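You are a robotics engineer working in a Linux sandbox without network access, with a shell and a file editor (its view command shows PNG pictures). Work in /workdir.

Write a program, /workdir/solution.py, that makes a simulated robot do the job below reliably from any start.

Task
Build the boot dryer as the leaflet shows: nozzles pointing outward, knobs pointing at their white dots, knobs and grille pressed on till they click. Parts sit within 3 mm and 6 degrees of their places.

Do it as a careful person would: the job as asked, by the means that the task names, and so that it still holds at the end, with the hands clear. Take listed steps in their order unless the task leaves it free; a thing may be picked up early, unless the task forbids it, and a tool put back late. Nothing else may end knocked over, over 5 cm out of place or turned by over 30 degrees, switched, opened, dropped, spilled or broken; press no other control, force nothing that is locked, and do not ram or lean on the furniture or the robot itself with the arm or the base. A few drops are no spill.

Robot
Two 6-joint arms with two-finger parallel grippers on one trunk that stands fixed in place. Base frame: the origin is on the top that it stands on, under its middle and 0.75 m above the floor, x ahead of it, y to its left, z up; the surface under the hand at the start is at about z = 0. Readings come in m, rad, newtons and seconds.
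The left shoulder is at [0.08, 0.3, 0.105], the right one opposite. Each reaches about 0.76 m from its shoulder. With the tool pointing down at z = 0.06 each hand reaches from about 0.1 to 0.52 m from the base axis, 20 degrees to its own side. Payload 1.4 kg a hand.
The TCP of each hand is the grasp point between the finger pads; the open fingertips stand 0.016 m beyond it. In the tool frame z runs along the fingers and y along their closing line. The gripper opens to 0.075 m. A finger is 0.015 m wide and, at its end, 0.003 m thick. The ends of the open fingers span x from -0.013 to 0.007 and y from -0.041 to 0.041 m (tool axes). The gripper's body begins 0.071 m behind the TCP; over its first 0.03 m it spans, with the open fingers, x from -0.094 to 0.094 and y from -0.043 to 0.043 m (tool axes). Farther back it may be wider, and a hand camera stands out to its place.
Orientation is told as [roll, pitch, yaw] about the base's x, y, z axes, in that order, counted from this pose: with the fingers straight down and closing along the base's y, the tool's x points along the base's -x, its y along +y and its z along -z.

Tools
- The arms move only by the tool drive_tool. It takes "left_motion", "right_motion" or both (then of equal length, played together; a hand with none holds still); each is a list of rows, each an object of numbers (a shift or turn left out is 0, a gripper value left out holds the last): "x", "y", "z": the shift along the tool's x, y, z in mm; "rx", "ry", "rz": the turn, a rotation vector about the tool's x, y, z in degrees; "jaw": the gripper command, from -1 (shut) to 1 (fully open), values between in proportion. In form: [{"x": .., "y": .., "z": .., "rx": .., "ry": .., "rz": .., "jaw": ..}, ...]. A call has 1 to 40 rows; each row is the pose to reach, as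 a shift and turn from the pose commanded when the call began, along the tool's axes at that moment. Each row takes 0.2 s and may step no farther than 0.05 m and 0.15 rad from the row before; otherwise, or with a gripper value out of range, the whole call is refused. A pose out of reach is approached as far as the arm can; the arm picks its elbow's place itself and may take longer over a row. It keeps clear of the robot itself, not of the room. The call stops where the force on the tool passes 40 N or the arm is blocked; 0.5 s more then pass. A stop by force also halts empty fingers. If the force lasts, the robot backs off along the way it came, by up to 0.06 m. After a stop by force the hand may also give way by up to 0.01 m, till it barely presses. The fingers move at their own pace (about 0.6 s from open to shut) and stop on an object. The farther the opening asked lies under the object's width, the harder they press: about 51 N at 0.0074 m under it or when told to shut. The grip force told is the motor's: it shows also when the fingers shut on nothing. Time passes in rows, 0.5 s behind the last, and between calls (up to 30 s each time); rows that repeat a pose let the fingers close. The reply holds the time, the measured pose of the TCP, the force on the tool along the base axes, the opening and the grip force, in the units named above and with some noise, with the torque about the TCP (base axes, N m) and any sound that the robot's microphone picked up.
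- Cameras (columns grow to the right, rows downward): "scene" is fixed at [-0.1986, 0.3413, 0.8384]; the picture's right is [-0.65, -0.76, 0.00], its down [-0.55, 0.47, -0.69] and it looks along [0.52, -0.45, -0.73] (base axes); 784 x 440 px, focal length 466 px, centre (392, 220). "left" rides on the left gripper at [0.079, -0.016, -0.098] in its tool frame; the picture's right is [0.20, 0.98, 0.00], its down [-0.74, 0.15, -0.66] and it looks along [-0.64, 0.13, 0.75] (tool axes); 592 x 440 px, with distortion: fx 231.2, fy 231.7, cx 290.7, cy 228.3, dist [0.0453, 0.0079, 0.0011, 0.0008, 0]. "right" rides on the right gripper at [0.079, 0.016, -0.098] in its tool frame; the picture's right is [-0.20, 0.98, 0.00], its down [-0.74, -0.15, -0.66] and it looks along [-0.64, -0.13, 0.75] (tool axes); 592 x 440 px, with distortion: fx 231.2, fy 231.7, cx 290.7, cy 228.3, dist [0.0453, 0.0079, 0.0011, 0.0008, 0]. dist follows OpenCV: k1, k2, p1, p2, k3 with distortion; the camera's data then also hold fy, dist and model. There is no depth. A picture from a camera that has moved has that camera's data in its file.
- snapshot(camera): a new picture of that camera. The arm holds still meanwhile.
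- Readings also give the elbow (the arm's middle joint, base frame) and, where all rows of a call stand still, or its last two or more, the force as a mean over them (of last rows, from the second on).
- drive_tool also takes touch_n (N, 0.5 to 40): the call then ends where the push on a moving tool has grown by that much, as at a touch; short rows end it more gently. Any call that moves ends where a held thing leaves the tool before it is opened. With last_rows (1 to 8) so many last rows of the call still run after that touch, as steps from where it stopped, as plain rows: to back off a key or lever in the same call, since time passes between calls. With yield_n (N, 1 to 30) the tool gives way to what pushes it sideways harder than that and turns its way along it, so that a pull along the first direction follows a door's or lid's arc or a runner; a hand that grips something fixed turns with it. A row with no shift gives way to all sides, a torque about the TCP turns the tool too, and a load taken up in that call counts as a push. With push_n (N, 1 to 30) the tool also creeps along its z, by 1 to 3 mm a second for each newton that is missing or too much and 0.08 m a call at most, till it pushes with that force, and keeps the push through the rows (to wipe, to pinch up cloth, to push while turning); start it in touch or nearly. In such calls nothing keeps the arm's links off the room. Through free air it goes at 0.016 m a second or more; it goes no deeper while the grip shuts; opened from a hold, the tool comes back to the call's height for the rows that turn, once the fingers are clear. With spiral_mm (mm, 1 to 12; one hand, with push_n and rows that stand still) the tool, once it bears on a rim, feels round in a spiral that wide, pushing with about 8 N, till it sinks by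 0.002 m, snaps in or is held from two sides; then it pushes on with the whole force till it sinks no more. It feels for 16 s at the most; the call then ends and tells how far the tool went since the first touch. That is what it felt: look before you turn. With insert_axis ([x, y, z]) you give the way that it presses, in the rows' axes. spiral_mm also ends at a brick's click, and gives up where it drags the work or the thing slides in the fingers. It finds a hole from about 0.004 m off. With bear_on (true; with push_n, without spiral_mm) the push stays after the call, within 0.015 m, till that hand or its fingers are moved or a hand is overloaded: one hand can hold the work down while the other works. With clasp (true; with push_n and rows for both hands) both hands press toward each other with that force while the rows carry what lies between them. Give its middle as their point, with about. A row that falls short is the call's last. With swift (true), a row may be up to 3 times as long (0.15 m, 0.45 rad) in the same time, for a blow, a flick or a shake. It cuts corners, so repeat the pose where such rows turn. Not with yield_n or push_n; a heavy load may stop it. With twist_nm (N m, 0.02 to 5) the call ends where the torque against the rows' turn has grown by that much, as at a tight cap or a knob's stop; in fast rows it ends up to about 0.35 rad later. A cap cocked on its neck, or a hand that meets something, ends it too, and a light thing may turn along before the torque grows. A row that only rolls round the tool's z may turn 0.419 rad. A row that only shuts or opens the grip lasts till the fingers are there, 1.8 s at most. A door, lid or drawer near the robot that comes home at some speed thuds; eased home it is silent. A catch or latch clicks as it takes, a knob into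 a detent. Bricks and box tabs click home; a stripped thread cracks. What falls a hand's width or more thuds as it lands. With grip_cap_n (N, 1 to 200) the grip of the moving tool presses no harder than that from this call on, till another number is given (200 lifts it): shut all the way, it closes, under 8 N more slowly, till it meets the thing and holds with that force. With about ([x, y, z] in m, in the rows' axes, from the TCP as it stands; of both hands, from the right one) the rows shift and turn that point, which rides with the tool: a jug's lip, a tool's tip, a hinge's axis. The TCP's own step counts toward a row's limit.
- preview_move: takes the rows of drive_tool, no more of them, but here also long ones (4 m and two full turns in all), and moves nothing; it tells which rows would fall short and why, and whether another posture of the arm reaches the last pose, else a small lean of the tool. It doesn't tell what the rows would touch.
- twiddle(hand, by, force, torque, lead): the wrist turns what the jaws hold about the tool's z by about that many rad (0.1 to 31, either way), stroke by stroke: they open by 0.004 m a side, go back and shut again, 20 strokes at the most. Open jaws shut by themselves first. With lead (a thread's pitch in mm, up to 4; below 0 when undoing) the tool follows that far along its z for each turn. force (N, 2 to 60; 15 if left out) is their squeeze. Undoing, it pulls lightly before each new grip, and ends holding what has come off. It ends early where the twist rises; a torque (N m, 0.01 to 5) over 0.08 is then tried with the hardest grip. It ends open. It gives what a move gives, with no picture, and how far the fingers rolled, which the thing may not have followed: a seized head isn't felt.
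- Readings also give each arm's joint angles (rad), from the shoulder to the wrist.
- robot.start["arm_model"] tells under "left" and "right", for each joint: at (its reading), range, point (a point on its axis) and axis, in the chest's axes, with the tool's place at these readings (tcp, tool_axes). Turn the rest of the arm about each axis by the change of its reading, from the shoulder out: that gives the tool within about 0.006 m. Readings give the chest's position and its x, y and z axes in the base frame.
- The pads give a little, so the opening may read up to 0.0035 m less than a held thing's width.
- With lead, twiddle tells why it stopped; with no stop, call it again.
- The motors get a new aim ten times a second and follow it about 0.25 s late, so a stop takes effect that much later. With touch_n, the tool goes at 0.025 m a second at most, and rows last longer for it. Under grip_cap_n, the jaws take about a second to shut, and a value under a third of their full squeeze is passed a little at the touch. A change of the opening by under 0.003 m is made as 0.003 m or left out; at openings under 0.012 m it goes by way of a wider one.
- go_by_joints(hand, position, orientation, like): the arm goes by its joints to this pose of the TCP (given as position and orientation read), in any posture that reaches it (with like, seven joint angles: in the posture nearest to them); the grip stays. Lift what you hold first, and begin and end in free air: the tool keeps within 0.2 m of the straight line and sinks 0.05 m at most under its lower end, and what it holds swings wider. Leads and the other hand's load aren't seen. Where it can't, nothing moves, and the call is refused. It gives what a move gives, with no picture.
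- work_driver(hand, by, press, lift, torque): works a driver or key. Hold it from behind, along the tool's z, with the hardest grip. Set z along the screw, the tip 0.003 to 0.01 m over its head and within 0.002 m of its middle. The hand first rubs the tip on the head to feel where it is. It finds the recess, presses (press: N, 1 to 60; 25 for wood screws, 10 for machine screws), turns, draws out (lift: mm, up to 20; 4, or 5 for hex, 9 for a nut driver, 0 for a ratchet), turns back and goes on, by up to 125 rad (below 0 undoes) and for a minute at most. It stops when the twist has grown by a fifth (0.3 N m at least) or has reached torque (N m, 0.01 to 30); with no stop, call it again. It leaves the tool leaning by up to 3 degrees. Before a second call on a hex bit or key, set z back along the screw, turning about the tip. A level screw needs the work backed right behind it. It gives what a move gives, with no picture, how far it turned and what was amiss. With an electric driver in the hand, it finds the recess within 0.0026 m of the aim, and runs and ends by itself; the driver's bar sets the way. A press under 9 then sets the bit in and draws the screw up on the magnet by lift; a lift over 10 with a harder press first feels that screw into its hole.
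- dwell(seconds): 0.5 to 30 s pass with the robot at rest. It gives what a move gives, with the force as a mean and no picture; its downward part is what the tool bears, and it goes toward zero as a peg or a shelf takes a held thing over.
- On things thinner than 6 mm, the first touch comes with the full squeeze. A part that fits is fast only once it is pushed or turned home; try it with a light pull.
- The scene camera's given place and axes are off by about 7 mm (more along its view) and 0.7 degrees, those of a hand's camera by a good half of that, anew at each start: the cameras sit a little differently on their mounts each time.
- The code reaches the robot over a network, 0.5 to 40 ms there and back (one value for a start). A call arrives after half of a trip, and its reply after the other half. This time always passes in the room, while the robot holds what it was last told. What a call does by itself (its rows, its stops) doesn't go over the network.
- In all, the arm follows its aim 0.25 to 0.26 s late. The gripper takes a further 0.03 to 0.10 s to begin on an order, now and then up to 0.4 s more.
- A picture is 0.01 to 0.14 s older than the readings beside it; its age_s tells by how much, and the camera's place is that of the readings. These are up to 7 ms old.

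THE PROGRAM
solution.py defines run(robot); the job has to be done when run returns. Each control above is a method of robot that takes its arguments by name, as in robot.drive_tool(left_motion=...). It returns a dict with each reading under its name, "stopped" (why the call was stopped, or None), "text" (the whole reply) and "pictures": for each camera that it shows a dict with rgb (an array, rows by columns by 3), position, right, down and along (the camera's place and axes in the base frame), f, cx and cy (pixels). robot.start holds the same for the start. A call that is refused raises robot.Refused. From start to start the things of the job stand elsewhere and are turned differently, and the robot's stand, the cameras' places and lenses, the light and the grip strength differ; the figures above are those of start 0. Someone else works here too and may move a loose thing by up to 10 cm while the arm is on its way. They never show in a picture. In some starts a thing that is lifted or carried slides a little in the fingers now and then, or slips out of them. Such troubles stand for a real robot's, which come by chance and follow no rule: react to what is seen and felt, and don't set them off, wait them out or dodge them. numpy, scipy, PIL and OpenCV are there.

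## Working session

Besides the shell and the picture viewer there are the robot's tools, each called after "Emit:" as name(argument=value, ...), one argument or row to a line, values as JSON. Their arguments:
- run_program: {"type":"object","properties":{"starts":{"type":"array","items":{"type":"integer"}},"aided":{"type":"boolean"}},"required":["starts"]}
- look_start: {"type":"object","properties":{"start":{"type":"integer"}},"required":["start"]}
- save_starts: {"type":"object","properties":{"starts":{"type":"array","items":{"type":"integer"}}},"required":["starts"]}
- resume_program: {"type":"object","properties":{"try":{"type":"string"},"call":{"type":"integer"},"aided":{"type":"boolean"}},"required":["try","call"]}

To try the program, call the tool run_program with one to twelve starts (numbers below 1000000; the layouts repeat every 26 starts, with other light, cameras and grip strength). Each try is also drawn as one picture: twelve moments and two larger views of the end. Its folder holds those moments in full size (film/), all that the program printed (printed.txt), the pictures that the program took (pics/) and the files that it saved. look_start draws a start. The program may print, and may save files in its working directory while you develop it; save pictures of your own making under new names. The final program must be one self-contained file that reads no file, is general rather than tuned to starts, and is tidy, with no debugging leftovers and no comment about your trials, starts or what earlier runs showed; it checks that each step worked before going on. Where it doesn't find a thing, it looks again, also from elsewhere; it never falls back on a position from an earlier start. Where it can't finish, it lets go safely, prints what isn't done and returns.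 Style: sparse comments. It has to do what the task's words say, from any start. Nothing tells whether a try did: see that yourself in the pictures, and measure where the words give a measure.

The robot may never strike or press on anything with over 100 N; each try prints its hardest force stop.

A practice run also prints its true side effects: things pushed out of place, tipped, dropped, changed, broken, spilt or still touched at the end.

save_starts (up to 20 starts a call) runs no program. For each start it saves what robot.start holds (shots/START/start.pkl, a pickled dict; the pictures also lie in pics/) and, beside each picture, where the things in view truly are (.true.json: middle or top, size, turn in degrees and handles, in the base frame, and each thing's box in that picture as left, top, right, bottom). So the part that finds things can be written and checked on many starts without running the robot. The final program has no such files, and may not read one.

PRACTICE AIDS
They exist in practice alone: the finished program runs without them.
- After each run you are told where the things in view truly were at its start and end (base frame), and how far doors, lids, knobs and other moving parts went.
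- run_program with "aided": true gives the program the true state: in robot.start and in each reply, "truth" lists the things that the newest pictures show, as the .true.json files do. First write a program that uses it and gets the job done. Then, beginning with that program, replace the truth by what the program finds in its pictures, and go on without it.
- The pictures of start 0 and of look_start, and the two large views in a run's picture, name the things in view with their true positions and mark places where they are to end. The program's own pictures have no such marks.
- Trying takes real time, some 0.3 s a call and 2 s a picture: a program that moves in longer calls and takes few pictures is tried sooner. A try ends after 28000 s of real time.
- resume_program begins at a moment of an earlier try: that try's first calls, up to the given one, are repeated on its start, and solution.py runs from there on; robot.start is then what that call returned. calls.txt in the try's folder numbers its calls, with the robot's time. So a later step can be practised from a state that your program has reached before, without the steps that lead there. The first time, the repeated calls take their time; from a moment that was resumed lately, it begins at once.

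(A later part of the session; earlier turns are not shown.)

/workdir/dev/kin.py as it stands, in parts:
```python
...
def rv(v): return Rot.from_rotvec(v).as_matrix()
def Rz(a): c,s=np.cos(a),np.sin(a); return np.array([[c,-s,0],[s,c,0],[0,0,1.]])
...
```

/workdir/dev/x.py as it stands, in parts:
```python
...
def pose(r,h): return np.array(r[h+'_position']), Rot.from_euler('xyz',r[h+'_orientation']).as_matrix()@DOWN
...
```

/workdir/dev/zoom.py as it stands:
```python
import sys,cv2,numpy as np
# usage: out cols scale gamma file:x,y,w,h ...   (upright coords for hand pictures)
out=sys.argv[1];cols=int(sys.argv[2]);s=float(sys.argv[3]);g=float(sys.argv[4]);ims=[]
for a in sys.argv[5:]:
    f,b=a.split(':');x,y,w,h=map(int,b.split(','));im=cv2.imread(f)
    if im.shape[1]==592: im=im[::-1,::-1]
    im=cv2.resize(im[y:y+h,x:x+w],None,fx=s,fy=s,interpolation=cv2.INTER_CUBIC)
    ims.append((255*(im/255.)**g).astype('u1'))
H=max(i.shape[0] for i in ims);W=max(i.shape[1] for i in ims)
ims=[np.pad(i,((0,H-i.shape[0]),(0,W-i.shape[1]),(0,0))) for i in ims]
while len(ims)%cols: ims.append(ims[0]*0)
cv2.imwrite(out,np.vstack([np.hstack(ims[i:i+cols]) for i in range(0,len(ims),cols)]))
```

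View /workdir/v/a.png

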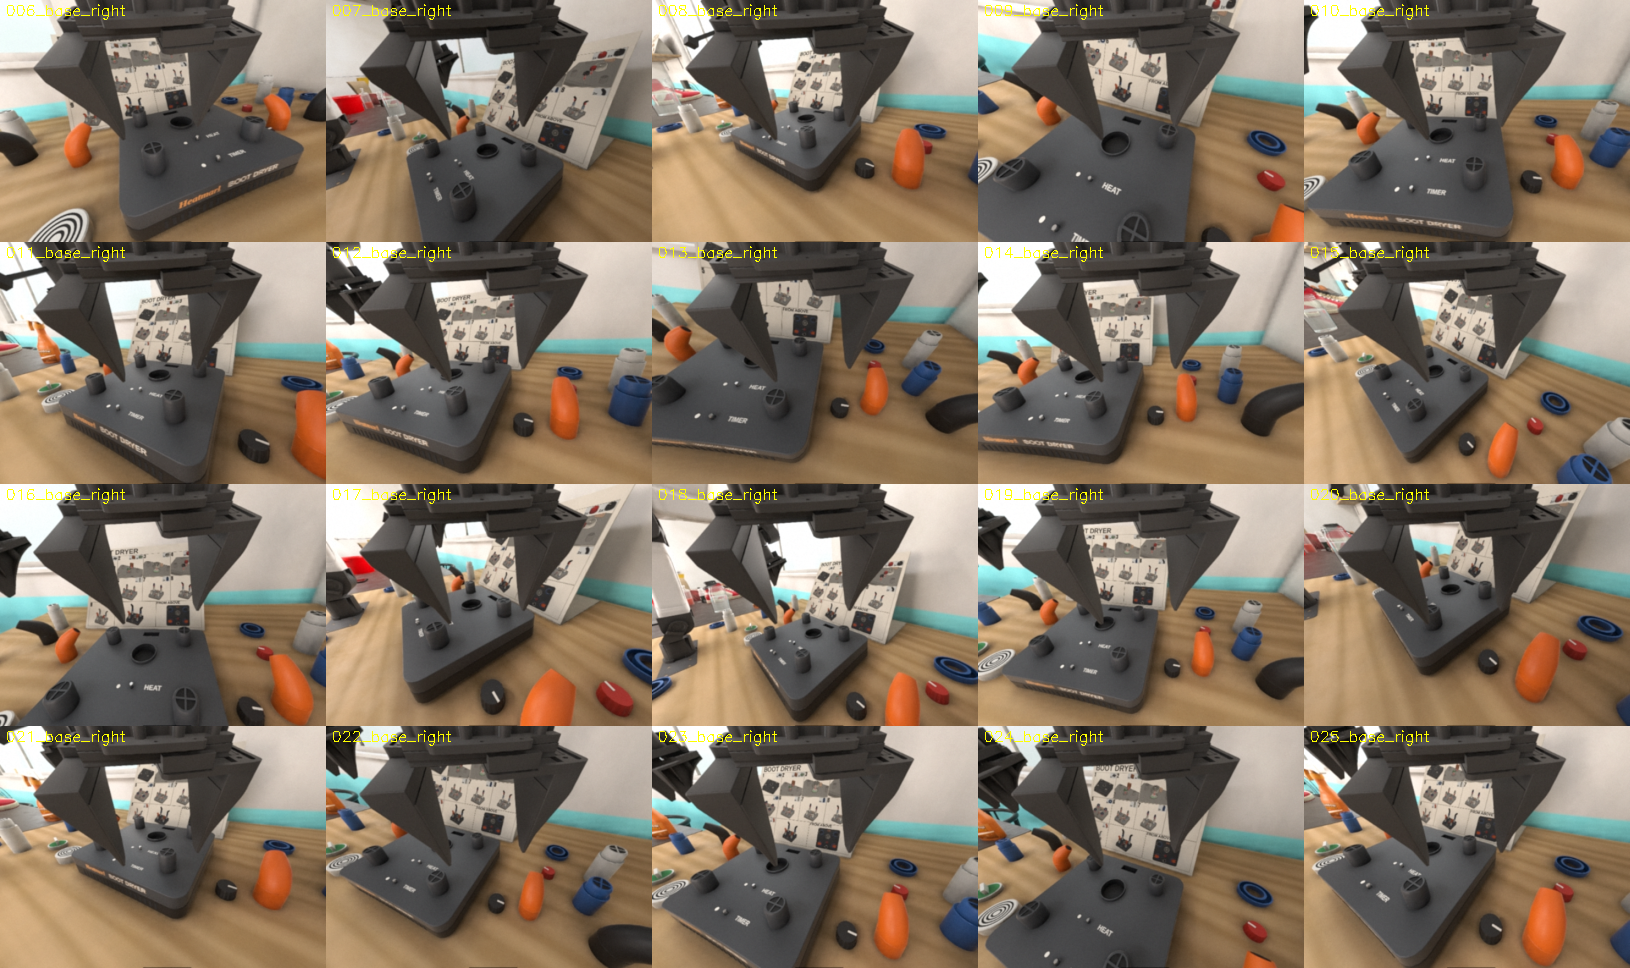

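```bash
cd /workdir; python3 dev/zoom.py v/a.png 2 3.5 0.6 d1/009_base_right.png:170,190,240,140 d1/009_base_right.png:90,300,240,140 d1/011_base_right.png:160,240,240,200 d1/028_part_right.png:0,150,240,200
```

```text
(no output)
```

View /workdir/v/a.png

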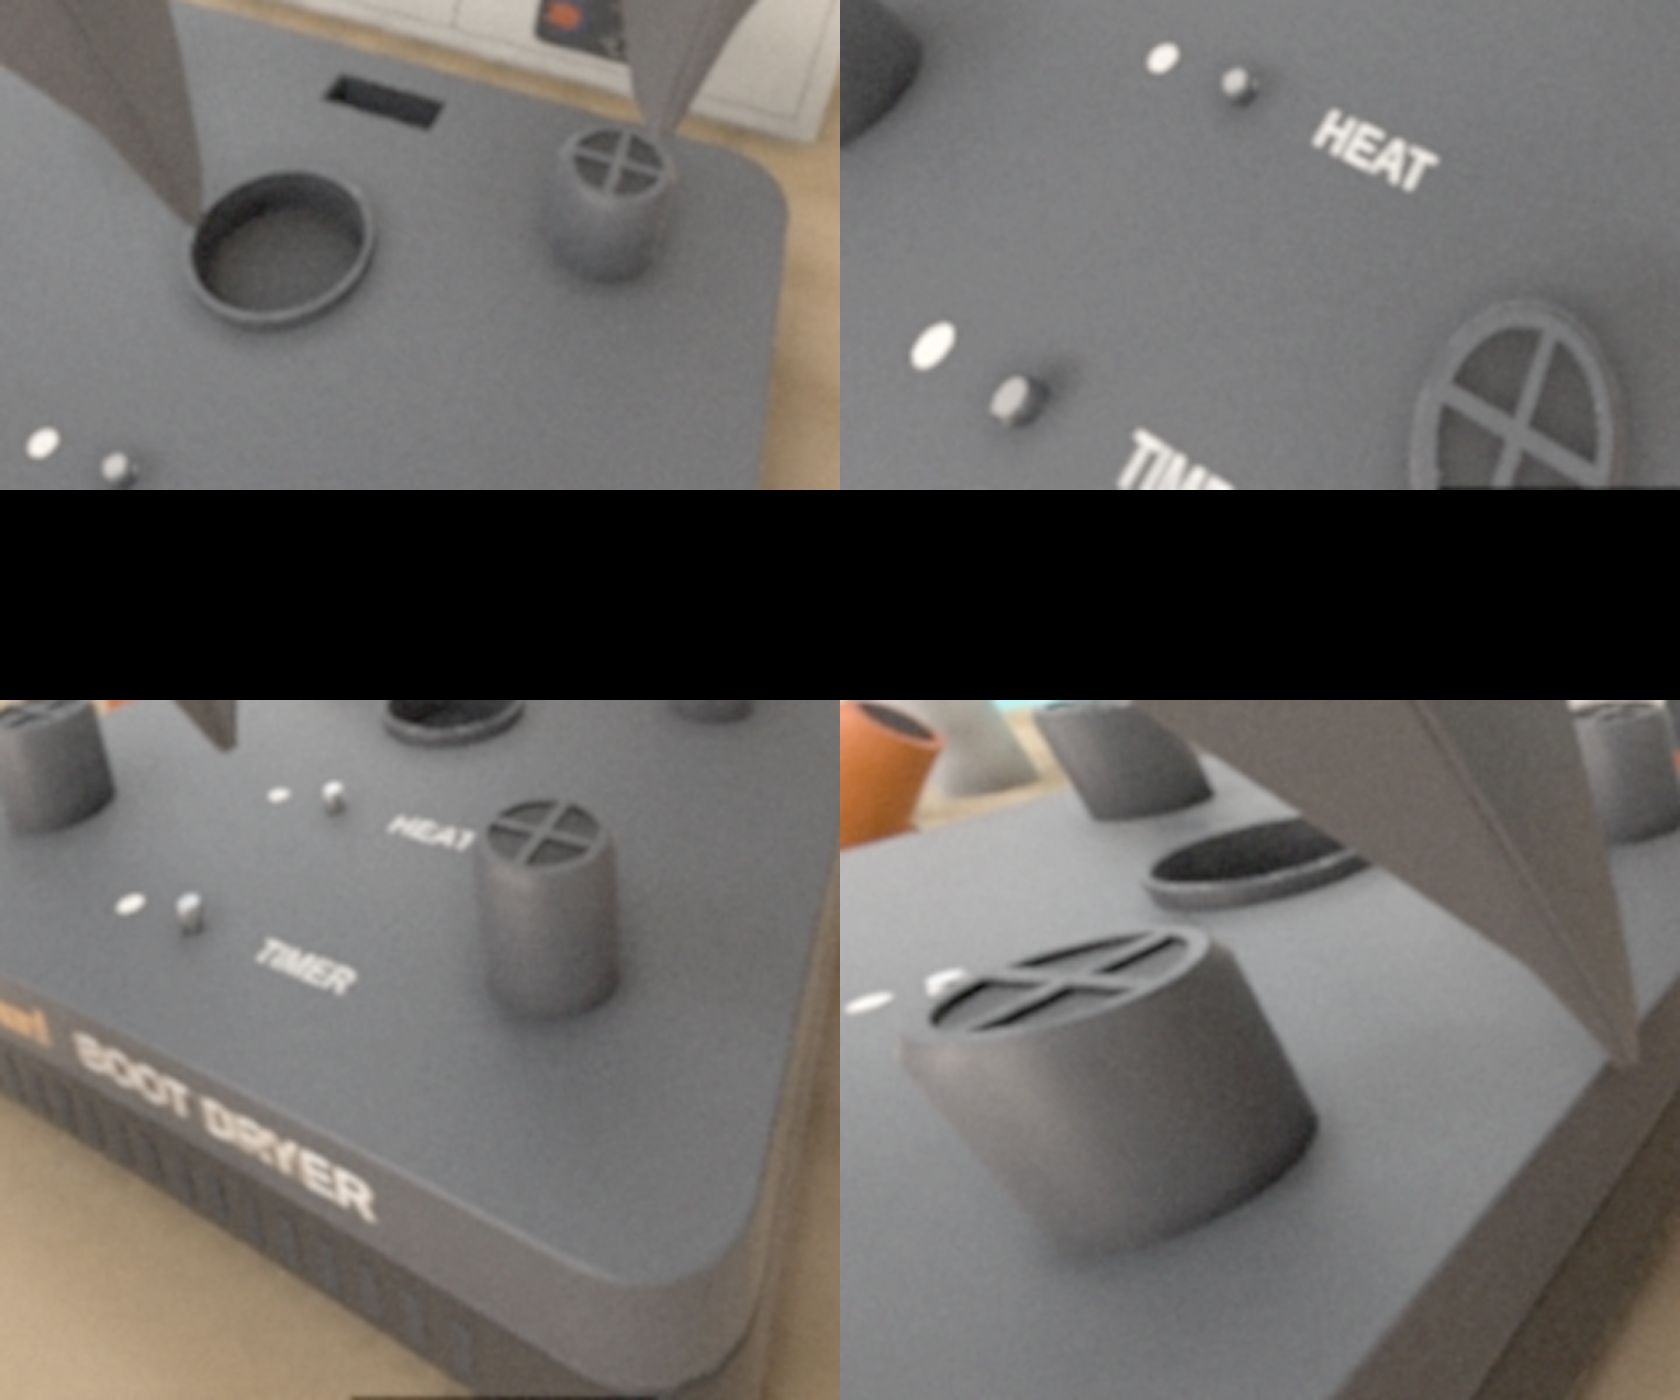

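```bash
cd /workdir; cat > /tmp/g.py <<'E'
import cv2,numpy as np
ims=[]
for f in ('000_jaw_right','002_jaw_right','004_jaw_right','049_jaw_left','051_jaw_left','053_jaw_left'):
    im=cv2.imread(f'd1/{f}.png')[::-1,::-1][:280,40:580]
    im=cv2.resize((255*(im/255.)**0.6).astype('u1'),None,fx=1.6,fy=1.6,interpolation=cv2.INTER_CUBIC)
    ims.append(im)
cv2.imwrite('v/a.png',np.hstack([np.vstack(ims[:3]),np.vstack(ims[3:])]))
E
python3 /tmp/g.py
```

```text
(no output)
```

View /workdir/v/a.png

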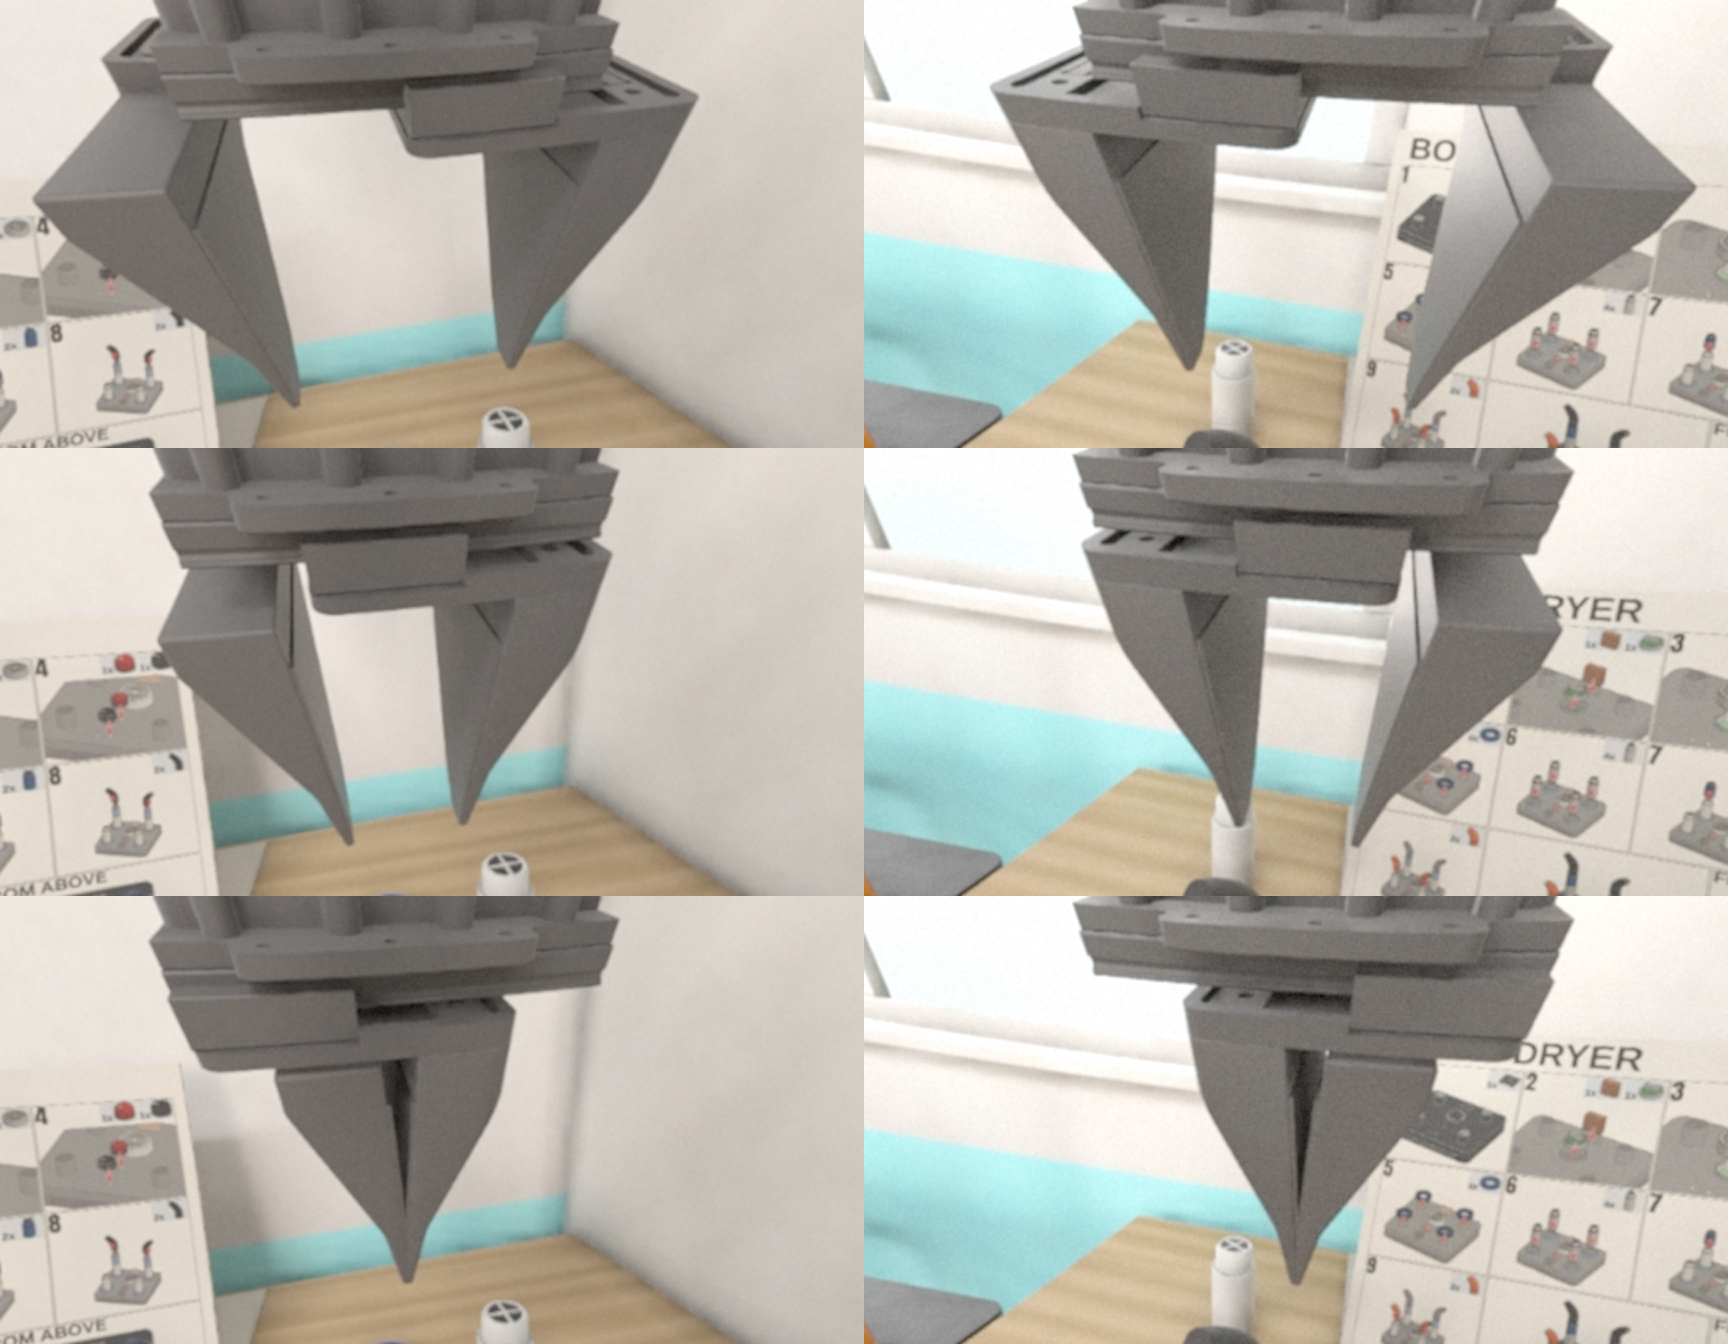

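```bash
cd /workdir; cat > /tmp/f.py <<'E'
import sys; sys.path.insert(0,'dev')
from x import *
import cv2
np.set_printoptions(precision=1,suppress=True)
for s in (0,1,2,3):
  d=pickle.load(open(f'shots/{s}/start.pkl','rb'))
  for h in ('right','left'):
    c=d['pictures'][h]; p,R=pose(d,h); Rc=R.T@np.array([c['right'],c['down'],c['along']]).T; pc=R.T@(c['position']-p)
    print(s,h,pc*1000,np.round(Rc.T.ravel(),3).tolist(),c['f'],c['fy'],c['cx'],c['cy'],c['dist'].tolist())
d=pickle.load(open(f'shots/1/start.pkl','rb'))
def run(h,pts,x0):
  c=d['pictures'][h]; p,R=pose(d,h); Rc=R.T@np.array([c['right'],c['down'],c['along']]).T; pc=R.T@(c['position']-p)
  K=np.array([[c['f'],0,c['cx']],[0,c['fy'],c['cy']],[0,0,1]])
  for n,sg,obs in pts:
    A=0;b=0;L=[]
    for k,(X,Y) in enumerate(obs):
        u=591-(40+((X-x0)+.5)/1.6-.5); v=439-((Y+.5)/1.6-.5)
        m=cv2.undistortPoints(np.array([[[u,v]]]),K,c['dist'])[0,0]; r=Rc@[m[0],m[1],1]; r/=np.linalg.norm(r)
        o=pc-np.array([0,sg*0.0375*(1-k/2),0]); M=np.eye(3)-np.outer(r,r); A=A+M;b=b+M@o;L.append((M,o))
    P=np.linalg.solve(A,b); print(h,n,P*1000,[round(np.linalg.norm(M@(P-o))*1000,1) for M,o in L])
run('right',[('tip',1,[(296,406),(350,397),(406,387)]),('outer',1,[(35,203),(158,192),(275,180)]),('kink',1,[(50,238),(172,228),(285,215)]),('k2',1,[(262,360),(325,352)]),('innear',1,[(165,190),(278,185)]),('innear2',1,[(195,228),(291,218)]),('infar',1,[(240,118),(300,116)]),
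('tip',-1,[(512,368),(464,376),(410,387)]),('infar1',-1,[(497,345),(450,353)]),('infar',-1,[(484,155),(434,160)]),('outer',-1,[(640,205),(578,208),(503,205)]),('corner',-1,[(697,97),(611,105),(515,115)]),('k2',-1,[(535,330),(488,330)]),('innear2',-1,[(580,185),(500,192)]),('plate',-1,[(408,155),(315,165),(200,172)])],0)
E
python3 /tmp/f.py
```

```text
0 right [ 79.5  17.6 -97.7] [-0.202, 0.979, -0.001, -0.739, -0.153, -0.657, -0.643, -0.131, 0.754] 231.2 231.7 290.7 228.3 [0.0453, 0.0079, 0.0011, 0.0008, 0.0]
0 left [ 78.4 -17.2 -97.5] [0.204, 0.979, -0.0, -0.738, 0.154, -0.658, -0.644, 0.135, 0.753] 231.2 231.7 290.7 228.3 [0.0453, 0.0079, 0.0011, 0.0008, 0.0]
1 right [ 79.1  14.5 -97.4] [-0.202, 0.979, -0.002, -0.738, -0.154, -0.657, -0.644, -0.131, 0.754] 231.2 231.7 290.7 228.3 [0.0453, 0.0079, 0.0011, 0.0008, 0.0]
1 left [ 78.  -15.6 -97.5] [0.203, 0.979, -0.001, -0.739, 0.153, -0.656, -0.642, 0.134, 0.755] 231.2 231.7 290.7 228.3 [0.0453, 0.0079, 0.0011, 0.0008, 0.0]
2 right [ 79.7  16.5 -97.4] [-0.203, 0.979, -0.001, -0.74, -0.154, -0.655, -0.641, -0.132, 0.756] 231.2 231.7 290.7 228.3 [0.0453, 0.0079, 0.0011, 0.0008, 0.0]
2 left [ 77.7 -16.5 -97.4] [0.203, 0.979, -0.001, -0.74, 0.153, -0.655, -0.641, 0.134, 0.756] 231.2 231.7 290.7 228.3 [0.0453, 0.0079, 0.0011, 0.0008, 0.0]
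3 right [ 79.7  16.5 -97.5] [-0.203, 0.979, 0.0, -0.74, -0.153, -0.655, -0.641, -0.133, 0.756] 231.2 231.7 290.7 228.3 [0.0453, 0.0079, 0.0011, 0.0008, 0.0]
3 left [ 78.4 -16.7 -97.4] [0.203, 0.979, -0.001, -0.738, 0.153, -0.657, -0.643, 0.134, 0.754] 231.2 231.7 290.7 228.3 [0.0453, 0.0079, 0.0011, 0.0008, 0.0]
right tip [ 7.6  4.1 11.8] [np.float64(0.3), np.float64(0.5), np.float64(0.3)]
right outer [  8.9  26.6 -64.1] [np.float64(0.6), np.float64(0.5), np.float64(0.6)]
right kink [ 12.7  26.  -59.6] [np.float64(0.3), np.float64(0.4), np.float64(0.4)]
right k2 [ 1.6  9.3 -7. ] [np.float64(0.3), np.float64(0.3)]
right innear [  8.4   7.4 -63.8] [np.float64(0.3), np.float64(0.3)]
right innear2 [  4.4   7.5 -54.4] [np.float64(0.1), np.float64(0.1)]
right infar [-64.    5.9 -51. ] [np.float64(0.2), np.float64(0.2)]
right tip [ 8.4  2.4 10.4] [np.float64(0.3), np.float64(0.6), np.float64(0.4)]
right infar1 [-4.5  3.4 12.4] [np.float64(0.0), np.float64(0.0)]
right infar [-53.1  -0.3 -37.8] [np.float64(0.0), np.float64(0.0)]
right outer [  2.2 -23.1 -47.8] [np.float64(2.0), np.float64(0.9), np.float64(2.4)]
right corner [  6.4 -19.5 -71.1] [np.float64(0.4), np.float64(0.4), np.float64(0.2)]
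right k2 [ -6.2 -11.5   6.8] [np.float64(1.4), np.float64(1.4)]
right innear2 [  6.9  -0.2 -56.4] [np.float64(0.3), np.float64(0.3)]
right plate [  6.4  38.4 -65.9] [np.float64(0.4), np.float64(0.7), np.float64(0.3)]
```

```bash
cd /workdir
cat > dev/vis.py <<'E'
import numpy as np, cv2
from scipy.spatial import ConvexHull
from kin import *
def unit(v): return v/np.maximum(np.linalg.norm(v,axis=-1,keepdims=True),1e-12)
def frame(R=np.eye(3),p=(0,0,0)):
    T=np.eye(4);T[:3,:3]=R;T[:3,3]=p;return T
def inv(T): return frame(T[:3,:3].T,-T[:3,:3].T@T[:3,3])
def put(T,P): return P@T[:3,:3].T+T[:3,3]
class View:
    def __init__(s,c):
        s.rgb=c['rgb']; s.img=cv2.GaussianBlur(c['rgb'].astype('f4'),(0,0),0.7); s.c=c
        s.f=np.array([c['f'],c.get('fy',c['f'])]); s.c0=np.array([c['cx'],c['cy']])-0.5; s.dist=np.array(c.get('dist',np.zeros(5)))
        u,_,vt=np.linalg.svd(np.array([c['right'],c['down'],c['along']]).T); s.read=frame(u@vt,c['position'])
        s.free=np.ones(s.rgb.shape[:2],'u1')
    def px(s,X):
        z=np.maximum(X[...,2],1e-3); x,y=np.clip(X[...,0]/z,-3,3),np.clip(X[...,1]/z,-3,3)
        k1,k2,p1,p2,k3=s.dist; r2=x*x+y*y; k=1+r2*(k1+r2*(k2+r2*k3))
        return np.stack([x*k+2*p1*x*y+p2*(r2+2*x*x),y*k+p1*(r2+2*y*y)+2*p2*x*y],-1)*s.f+s.c0
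    def ray(s,uv):
        K=np.array([[s.f[0],0,s.c0[0]],[0,s.f[1],s.c0[1]],[0,0,1]])
        n=cv2.undistortPoints(np.array(uv,float).reshape(-1,1,2),K,s.dist)[:,0]; return np.c_[n,np.ones(len(n))]
    def ok(s,uv):
        h,w=s.free.shape; i=np.rint(uv).astype(int)
        inside=(i[...,0]>2)&(i[...,0]<w-3)&(i[...,1]>3)&(i[...,1]<h-3)
        return inside&(s.free[np.clip(i[...,1],0,h-1),np.clip(i[...,0],0,w-1)]>0)
    def at(s,uv,img=None):
        uv=uv.astype('f4'); return cv2.remap(s.img if img is None else img,uv[...,0],uv[...,1],cv2.INTER_LINEAR,borderMode=cv2.BORDER_REPLICATE)
class Shape:
    def __init__(s): s.L=[]; s.S=[]; s.solids=[]
    def line(s,P,out,sign=0,face=(0,0,0),tag='',t=None):
        P=np.array(P,float)
        if t is None: t=np.gradient(P,axis=0)
        s.L.append((P,unit(t),np.broadcast_to(out,P.shape),np.full(len(P),sign),np.broadcast_to(face,P.shape),[tag]*len(P)))
    def ring(s,r,z,xy=(0,0),sign=0,face=None,n=32,tag='',down=0):
        a=(np.arange(n)+.5)*2*np.pi/n; u=np.c_[np.cos(a),np.sin(a),0*a]
        s.line(u*r+[xy[0],xy[1],z],u+[0,0,down],sign,u if face=='side' else (0,0,0) if face is None else face,tag,np.c_[-u[:,1],u[:,0],0*a])
    def seg(s,a,b,out,n,sign=0,face=(0,0,0),tag=''):
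        k=((np.arange(n)+.5)/n)[:,None]; a,b=np.array(a,float),np.array(b,float)
        s.line(a+k*(b-a),out,sign,face,tag,np.broadcast_to(b-a,(n,3)))
    def sweep(s,C,A,r,slope,tag=''): s.S.append((C,A,r,slope,[tag]*len(C)))
    def rod(s,r,z0,z1,xy=(0,0),n=8,tag='',solid=True):
        z=z0+(np.arange(n)+.5)/n*(z1-z0); s.sweep(np.c_[0*z+xy[0],0*z+xy[1],z],np.tile([0,0,1.],(n,1)),0*z+r,0*z,tag)
        a=np.arange(16)*np.pi/8
        if solid: s.solid([(xy[0]+r*np.cos(b),xy[1]+r*np.sin(b),z) for b in a for z in (z0,z1)])
    def solid(s,P):
        P=np.array(P,float); E=np.unique(ConvexHull(P).equations.round(7),axis=0); s.solids.append((P,E))
    def done(s):
        s.l=[np.concatenate(x) for x in zip(*s.L)]; s.s=[np.concatenate(x) for x in zip(*s.S)] if s.S else None; return s
    def edges(s,eye):
        P,t,out,sign,face,tag=s.l; ray=unit(P-eye); M=np.cross(ray,t); size=np.linalg.norm(M,axis=1); M=unit(M)
        M=M*np.where((M*out).sum(1)<0,-1,1)[:,None]; ok=((face*ray).sum(1)<=0)&(size>0.12)
        if s.s is not None:
            C,A,r,slope,tg=s.s; d=eye-C; h=(d*A).sum(1); e=d-h[:,None]*A; D=np.linalg.norm(e,axis=1); e=unit(e)
            c=(r+slope*h)/D; good=np.abs(c)<0.97; c=np.clip(c,-1,1)[:,None]
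            for k in (1,-1):
                u=c*e+k*np.sqrt(1-c*c)*np.cross(A,e)
                P=np.r_[P,C+r[:,None]*u]; M=np.r_[M,unit(u-slope[:,None]*A)]; ok=np.r_[ok,good]; sign=np.r_[sign,0*r]; tag=np.r_[tag,tg]
        return P,M,ok,sign,tag
    def hides(s,eye,P,grow=-0.0007):
        hid=np.zeros(len(P),bool); d=P-eye
        for _,E in s.solids:
            a=E[:,:3]@eye+E[:,3]-grow; b=d@E[:,:3].T
            with np.errstate(divide='ignore',invalid='ignore'): t=-a/b
            hid|=np.where(b<0,t,0).max(1).clip(0)<np.where(b>0,t,1).min(1).clip(None,1)
        return hid
def screen(view,X,M):
    uv=view.px(X); t=unit(view.px(X+1e-4*np.cross(M,unit(X)))-uv); n=np.c_[t[:,1],-t[:,0]]
    k=((view.px(X+1e-4*M)-uv)*n).sum(1)/1e-4
    return uv,n*np.sign(k)[:,None],np.abs(k)
def probe(view,uv,n,sign,reach):
    k=np.arange(-reach-1.5,reach+1.6,0.5); t=np.c_[-n[:,1],n[:,0]]
    prof=sum(view.at(uv[:,None]+k[None,:,None]*n[:,None]+j*t[:,None]) for j in (-1,0,1))/3
    d=prof[:,4:]-prof[:,:-4]; k=k[2:-2]; g=np.sqrt((d*d).mean(2))
    g=np.where(sign[:,None]==0,g,np.maximum(d.mean(2)*sign[:,None],0))
    peak=(g[:,1:-1]>=g[:,:-2])&(g[:,1:-1]>g[:,2:])
    score=np.where(peak,g[:,1:-1]/(g[:,1:-1]+12)*np.exp(-0.5*(k[1:-1]/reach)**2),0)
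    i=score.argmax(1)+1; j=np.arange(len(i)); a,b,c=g[j,i-1],g[j,i],g[j,i+1]
    return k[i]+0.25*(a-c)/np.minimum(a-2*b+c,-1e-6),np.where(score.max(1)>0,b,0)
def observe(view,shape,T,reach,block=()):
    eye=inv(T)[:3,3]; P,M,ok,sign,tag=shape.edges(eye); X=put(T,P)
    idx=np.nonzero(ok&(X[:,2]>0.03)&view.ok(view.px(X)))[0]
    idx=idx[~shape.hides(eye,P[idx])]
    for sh,Tb in block: idx=idx[~sh.hides(inv(Tb)[:3,3],put(inv(Tb),X[idx]),0.001)]
    X=X[idx]; Mc=M[idx]@T[:3,:3].T
    uv,n,k=screen(view,X,Mc)
    d,g=probe(view,uv,n,sign[idx],reach) if len(idx) else (np.zeros(0),np.zeros(0))
    return dict(idx=idx,X=X,G=Mc*k[:,None],d=d,g=g,uv=uv,n=n,tag=tag[idx],sign=sign[idx])
def weights(o,scale): return (o['g']>3)*o['g']**2/(o['g']**2+100)
def fit6(view,shape,T,reaches=(8,6,4,3,2,2),block=(),prior=(0.02,0.1)):
    tot=np.zeros(6); L=np.diag(np.r_[[prior[0]**-2]*3,[prior[1]**-2]*3])
    for reach in reaches:
        o=observe(view,shape,T,reach,block); J=np.c_[o['G'],np.cross(o['X'],o['G'])]; w0=weights(o,0); x=np.zeros(6)
        for sc in (reach/2,reach/3,reach/4,reach/4):
            r=o['d']-J@x; w=w0/(1+(r/max(sc,0.4))**2)**2/ max(sc,1)**2; H=J.T@(J*w[:,None]); x=np.linalg.solve(H+L,J.T@(w*o['d'])-L@tot)
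        T=frame(rv(x[3:]),x[:3])@T; tot+=x
    o=observe(view,shape,T,2,block); o['H']=H; o['good']=(weights(o,0)*np.exp(-0.5*(o['d']/0.8)**2))
    return T,o
def draw(view,obs,scale=2,gamma=0.7,up=True):
    im=cv2.resize((255*(view.rgb[:,:,::-1]/255.)**gamma).astype('u1'),None,fx=scale,fy=scale,interpolation=cv2.INTER_CUBIC)
    for o in obs:
        for uv,d,g in zip(o['uv'],o['d'],o['g']):
            c=(0,255,0) if abs(d)<0.8 and g>3 else (0,0,255) if g>3 else (255,0,255)
            p=(uv+.5)*scale-.5; cv2.circle(im,(int(p[0]*8),int(p[1]*8)),6,c,-1,cv2.LINE_AA,3)
    return im[::-1,::-1].copy() if up and im.shape[1]==592*scale else im
def coarse(view,shape,T,span=8,step=0.8,top=4):
    o=observe(view,shape,T,2); 
    eye=inv(T)[:3,3]; P,M,ok,sign,tag=shape.edges(eye); X=put(T,P); ok&=(X[:,2]>0.05)&~shape.hides(eye,P)
    X=X[ok][::2]; sign=sign[ok][::2]; uv,n,_=screen(view,X,M[ok][::2]@T[:3,:3].T)
    L=cv2.GaussianBlur(np.log(view.img.mean(2)+20),(0,0),1.2); gx,gy=cv2.Sobel(L,5,1,0)/8,cv2.Sobel(L,5,0,1)/8
    m=np.hypot(gx,gy); m[view.free==0]=1e9; maps=[]
    for k in range(16):
        a=k*np.pi/8; c=(gx*np.cos(a)+gy*np.sin(a))/(m+1e-6); s=np.maximum(c,0)**6*m/(m+0.02)*(view.free>0)
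        maps.append(cv2.GaussianBlur(cv2.dilate(s.astype('f4'),np.ones((3,3))),(0,0),1.5))
    maps=np.array(maps); maps=np.r_[maps,np.maximum(maps,np.roll(maps,8,0))]; maps=np.pad(maps,((0,0),(1,1),(1,1)))
    b=np.rint(np.arctan2(n[:,1],n[:,0])/(np.pi/8)+8*(sign<0)).astype(int)%16+16*(sign==0)
    g=np.radians(np.arange(-span,span+.01,step)); W=np.stack(np.meshgrid(g,g,g[::2],indexing='ij'),-1).reshape(-1,3)
    Rs=Rot.from_rotvec(W).as_matrix(); u=np.rint(view.px(np.einsum('kij,nj->kni',Rs,X))).astype(int)+1
    sc=maps[b,u[...,1].clip(0,441),u[...,0].clip(0,593)].sum(1); out=[]
    for _ in range(top):
        i=sc.argmax(); out.append(frame(Rs[i])@T); sc[np.abs(W-W[i]).max(1)<np.radians(2.1)]=0
    return out
E
cat > dev/shapes.py <<'E'
from vis import *
BASE=dict(deck=54,hx=120,hy=135,cr=28,sxf=68,sxn=-68,sy=86,sr=15,stop=84,sdark=12.3,wx=33,wr=24.5,wro=27,wz=58,slx=98,slw=7.5,sll=20.5,k1=-36,k2=-90,dy=23,dr=3.5,kz=63,kr=3,bar=1.2,sch=1.5,foot=3,fz=0,lip=30,
 t1a=-19,t1b=-47,t2a=-19,t2b=-47,th=3.5)
def base_shape(p):
    p={k:v/1000 for k,v in p.items()}; g=type('g',(),p); s=Shape(); up=(0,0,1)
    def outline(z,inset,tag,down,face):
        pts=[]
        for k,(a,b) in enumerate(((1,1),(-1,1),(-1,-1),(1,-1))):
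            an=k*np.pi/2+(np.arange(6)+.5)*np.pi/12; u=np.c_[np.cos(an),np.sin(an),0*an]
            P=u*(g.cr-inset)+[a*(g.hx-g.cr),b*(g.hy-g.cr),z]; pts+=list(P)
            s.line(P,u+[0,0,down],0,u*face,tag,np.c_[-u[:,1],u[:,0],0*an])
        for k in (1,-1):
            s.seg((k*(g.hx-inset),g.cr-g.hy,z),(k*(g.hx-inset),g.hy-g.cr,z),(k,0,down),30,0,(k*face,0,0),tag)
            s.seg((g.cr-g.hx,k*(g.hy-inset),z),(g.hx-g.cr,k*(g.hy-inset),z),(0,k,down),26,0,(0,k*face,0),tag)
        return pts
    top=outline(g.deck,0,'deck',0,0); outline(g.fz,g.foot,'foot',-1,1)
    s.solid(top+[(x,y,g.lip) for x,y,z in top])
    for x in (g.sxf,g.sxn):
        for y in (g.sy,-g.sy):
            s.rod(g.sr,g.deck,g.stop-g.sch,(x,y),8,'spig'); s.ring(g.sr,g.deck,(x,y),0,'side',24,'spigfoot')
            s.ring(g.sdark,g.stop,(x,y),1,up,24,'sdark')
            for k in (1,-1):
                for j in (1,-1):
                    s.seg((x+k*g.bar,y+j*.003,g.stop),(x+k*g.bar,y+j*.010,g.stop),(k,0,0),2,-1,up,'bar')
                    s.seg((x+j*.003,y+k*g.bar,g.stop),(x+j*.010,y+k*g.bar,g.stop),(0,k,0),2,-1,up,'bar')
    s.ring(g.wr,g.wz,(g.wx,0),1,up,48,'well'); s.ring(g.wro,g.deck,(g.wx,0),0,'side',40,'wellfoot')
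    for k in (1,-1):
        s.seg((g.slx+k*g.slw,-.018,g.deck),(g.slx+k*g.slw,.018,g.deck),(k,0,0),10,1,up,'slot')
        s.seg((g.slx-.005,k*g.sll,g.deck),(g.slx+.005,k*g.sll,g.deck),(0,k,0),4,1,up,'slot')
    for x in (g.k1,g.k2):
        s.ring(g.dr,g.deck,(x,g.dy),-1,up,16,'dot'); s.ring(g.kr,g.kz,(x,0),-1,up,8,'shaft')
    return s.done()
E
cat > /tmp/b1.py <<'E'
import sys; sys.path.insert(0,'dev')
from shapes import *
import pickle,time
np.set_printoptions(precision=1,suppress=True,linewidth=160)
L=pickle.load(open('runs/007_start1/log.pkl','rb'))
masks={}
for h in ('left','right'):
    A=np.array([r['pictures'][h]['rgb'].mean(2) for t,hh,r in L if hh==h and t!='jaw'])
    m=(np.percentile(A,90,axis=0)<125).astype('u1'); m[:170]=0; m=cv2.dilate(m,np.ones((7,7))); masks[h]=1-m
cv2.imwrite('v/m.png',np.hstack([masks['left'],masks['right']])*255); pickle.dump(masks,open('d1/masks.pkl','wb'))
sh=base_shape(BASE); W=frame(Rz(0),(0.334,-0.008,0)); out={}; ims=[]
for i,(t,h,r) in enumerate(L):
    if t!='base': continue
    v=View(r['pictures'][h]); v.free=masks[h]; T0=inv(v.read)@W; t0=time.time()
    res=[fit6(v,sh,T,(10,8,6,6,4,4,3,2,2)) for T in coarse(v,sh,T0)]; sc=[o['good'].sum() for T,o in res]
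    T,o=res[int(np.argmax(sc))]; C=W@inv(T); out[i]=T
    print(i,h,np.array(sc),len(o['d']),(C[:3,3]-v.read[:3,3])*1000,np.degrees(Rot.from_matrix(C[:3,:3]@v.read[:3,:3].T).as_rotvec()),round(time.time()-t0,2))
    ims.append(draw(v,[o],1.5))
pickle.dump(out,open('d1/T.pkl','wb'))
cv2.imwrite('v/a.png',np.vstack([np.hstack([ims[0],ims[3]]),np.hstack([ims[5],ims[27]])]))
E
python3 /tmp/b1.py
```

```text
6 right [143.8 143.8 144.  126. ] 402 [-1.6  3.2 -0.3] [-0.7 -1.5 -1.3] 0.38
7 right [144.8 144.7 144.6 145.3] 418 [-2.1  1.9  5.7] [-1.8 -0.4 -2.1] 0.33
8 right [219.8 218.4 218.5 219.3] 455 [ 1.1 -0.5  3.3] [-1.2 -0.7 -1.8] 0.36
9 right [115.6 115.5 117.7  61.1] 298 [-1.2  1.6  3.1] [-1.7 -1.1 -1.4] 0.29
10 right [173.3 173.3 165.9 119.8] 428 [-3.4 -0.5 -7.3] [-0.9 -2.7 -1.6] 0.48
11 right [180.8 180.6 195.  180.7] 455 [-2.  -0.5 -7.4] [-0.8 -2.5 -2. ] 0.41
12 right [191.9 191.6 192.4 191.8] 441 [-1.1  0.4  4.4] [-1.2 -0.6 -2. ] 0.38
13 right [137.5 126.5 134.7  84.1] 397 [-0.5  0.3 -1.6] [-1.2 -1.6 -1.4] 0.34
14 right [195.6 194.3 195.8 191.7] 509 [ 0.9 -0.3  4.6] [-1.1 -0.3 -1.9] 0.37
15 right [201.8 202.1 202.  202.4] 460 [-2.4  1.5  6.8] [-1.8 -0.7 -1.8] 0.34
16 right [152.4 152.  152.6 152. ] 381 [-4.7 -0.3 -5.3] [-0.8 -2.6 -1.7] 0.43
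17 right [185.1 185.1 184.4 183.6] 445 [1.1 1.8 5.5] [-2.   0.6 -1.7] 0.34
18 right [194.7 194.6 194.6 194.7] 413 [0.2 0.3 3.3] [-1.1 -0.2 -2.1] 0.38
19 right [175.4 171.  171.2  97.3] 449 [-5.7 -0.7 -8.5] [-0.8 -2.8 -1.7] 0.37
20 right [182.3 182.3 182.3 182.7] 394 [2.2 1.  3. ] [-1.6 -0.6 -1.4] 0.34
21 right [180.3 180.3 180.3 180.4] 407 [ 0.9 -3.2  5.1] [-1.4 -0.9 -1.3] 0.36
22 right [167.4 164.  172.4 102.5] 447 [-1.4  0.8 -1.7] [-1.  -1.3 -1.9] 0.46
23 right [146.1 151.4 145.8 143.2] 419 [-0.9 -3.8 -9. ] [ 0.8 -1.2 -2.2] 0.37
24 right [114.1 114.1 117.3  65.4] 362 [ 1.4 -1.6 -1.2] [-0.6 -1.  -2. ] 0.34
25 right [157.2 157.2 156.8 157.2] 440 [-2.3 -0.2 -6.3] [-0.4 -2.  -1.4] 0.36
26 right [192.  192.1 193.  192.9] 429 [-0.1  0.6  5.5] [-1.4 -0.5 -1.8] 0.37
27 right [188.2 188.3 147.8 174.2] 517 [ 1.9 -1.3 -3.2] [-0.4 -1.  -1.2] 0.36
55 left [166.1 165.9 166.2 154. ] 499 [ 7.  10.7 -3.2] [0.3 2.5 0.4] 0.4
56 left [127.6 154.3 142.1 140.3] 448 [9.3 8.  5.2] [1.7 2.4 0.5] 0.33
57 left [116.9 123.4 116.5 122.1] 371 [12.6 14.6  3.2] [1.7 2.8 0.3] 0.31
58 left [183.4 182.7 182.3 181.2] 510 [10.7 14.4 -8.8] [0.7 1.6 1.3] 0.34
59 left [177.9 178.1 161.7 178.2] 469 [ 8.1 13.  -2.8] [2.4 0.8 0. ] 0.31
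60 left [198.6 198.7 171.3 198.4] 560 [12.2 13.6 -4.2] [1.7 2.2 0.4] 0.33
61 left [144.3 162.5 138.9 162.5] 501 [21.6 19.3  4.1] [ 0.4  5.  -0.7] 0.3
62 left [152.3 149.8 152.2 128.2] 428 [11.1 14.8 -4.4] [-0.9  2.8  0.3] 0.37
63 left [137.3 131.2 136.  135.4] 410 [11.3  9.6  5.1] [1.5 3.5 0. ] 0.31
64 left [156.2 181.6 156.7 181.4] 485 [16.7 10.7  5.1] [1.3 3.6 0. ] 0.33
65 left [209.7 203.  202.6 208.3] 563 [14.4 11.8  2.6] [1.8 3.  0.1] 0.33
66 left [141.8 142.  141.9 127. ] 442 [ 7.5 13.5 -6.1] [-0.8  2.8  0.4] 0.31
67 left [199.2 207.8 199.2 207.8] 485 [13.4 11.   4.3] [1.8 3.2 0.3] 0.33
68 left [184.8 184.9 184.8 167.6] 492 [ 9.4 16.7 -3.7] [2.4 0.7 0.1] 0.38
69 left [163.5 163.5 163.6 139.3] 467 [10.7 12.1  4.1] [1.9 2.7 0. ] 0.3
70 left [180.2 180.1 180.1 179.9] 560 [ 7.8 10.  -4.3] [ 0.8  2.2 -0.1] 0.31
71 left [181.9 181.1 178.7 180.9] 472 [10.9 13.4 -5.1] [0.4 2.1 0.3] 0.31
72 left [193.3 177.1 176.5 177.9] 473 [11.2 10.1  4.8] [1.6 3.2 0.2] 0.33
73 left [177.7 177.6 177.4 177.8] 499 [11.8 13.9 -6.3] [0.8 1.6 0.6] 0.33
74 left [205.2 171.7 205.1 204.8] 525 [11.6 14.6 -7.3] [2.3 0.7 0. ] 0.33
75 left [135.1 139.7 135.3  77.5] 386 [ 8.3 10.4 -3.8] [1.8 1.4 0.2] 0.42
76 left [150.2 150.  150.2 135.9] 441 [13.3 15.3  3. ] [1.7 2.6 0.3] 0.33
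```

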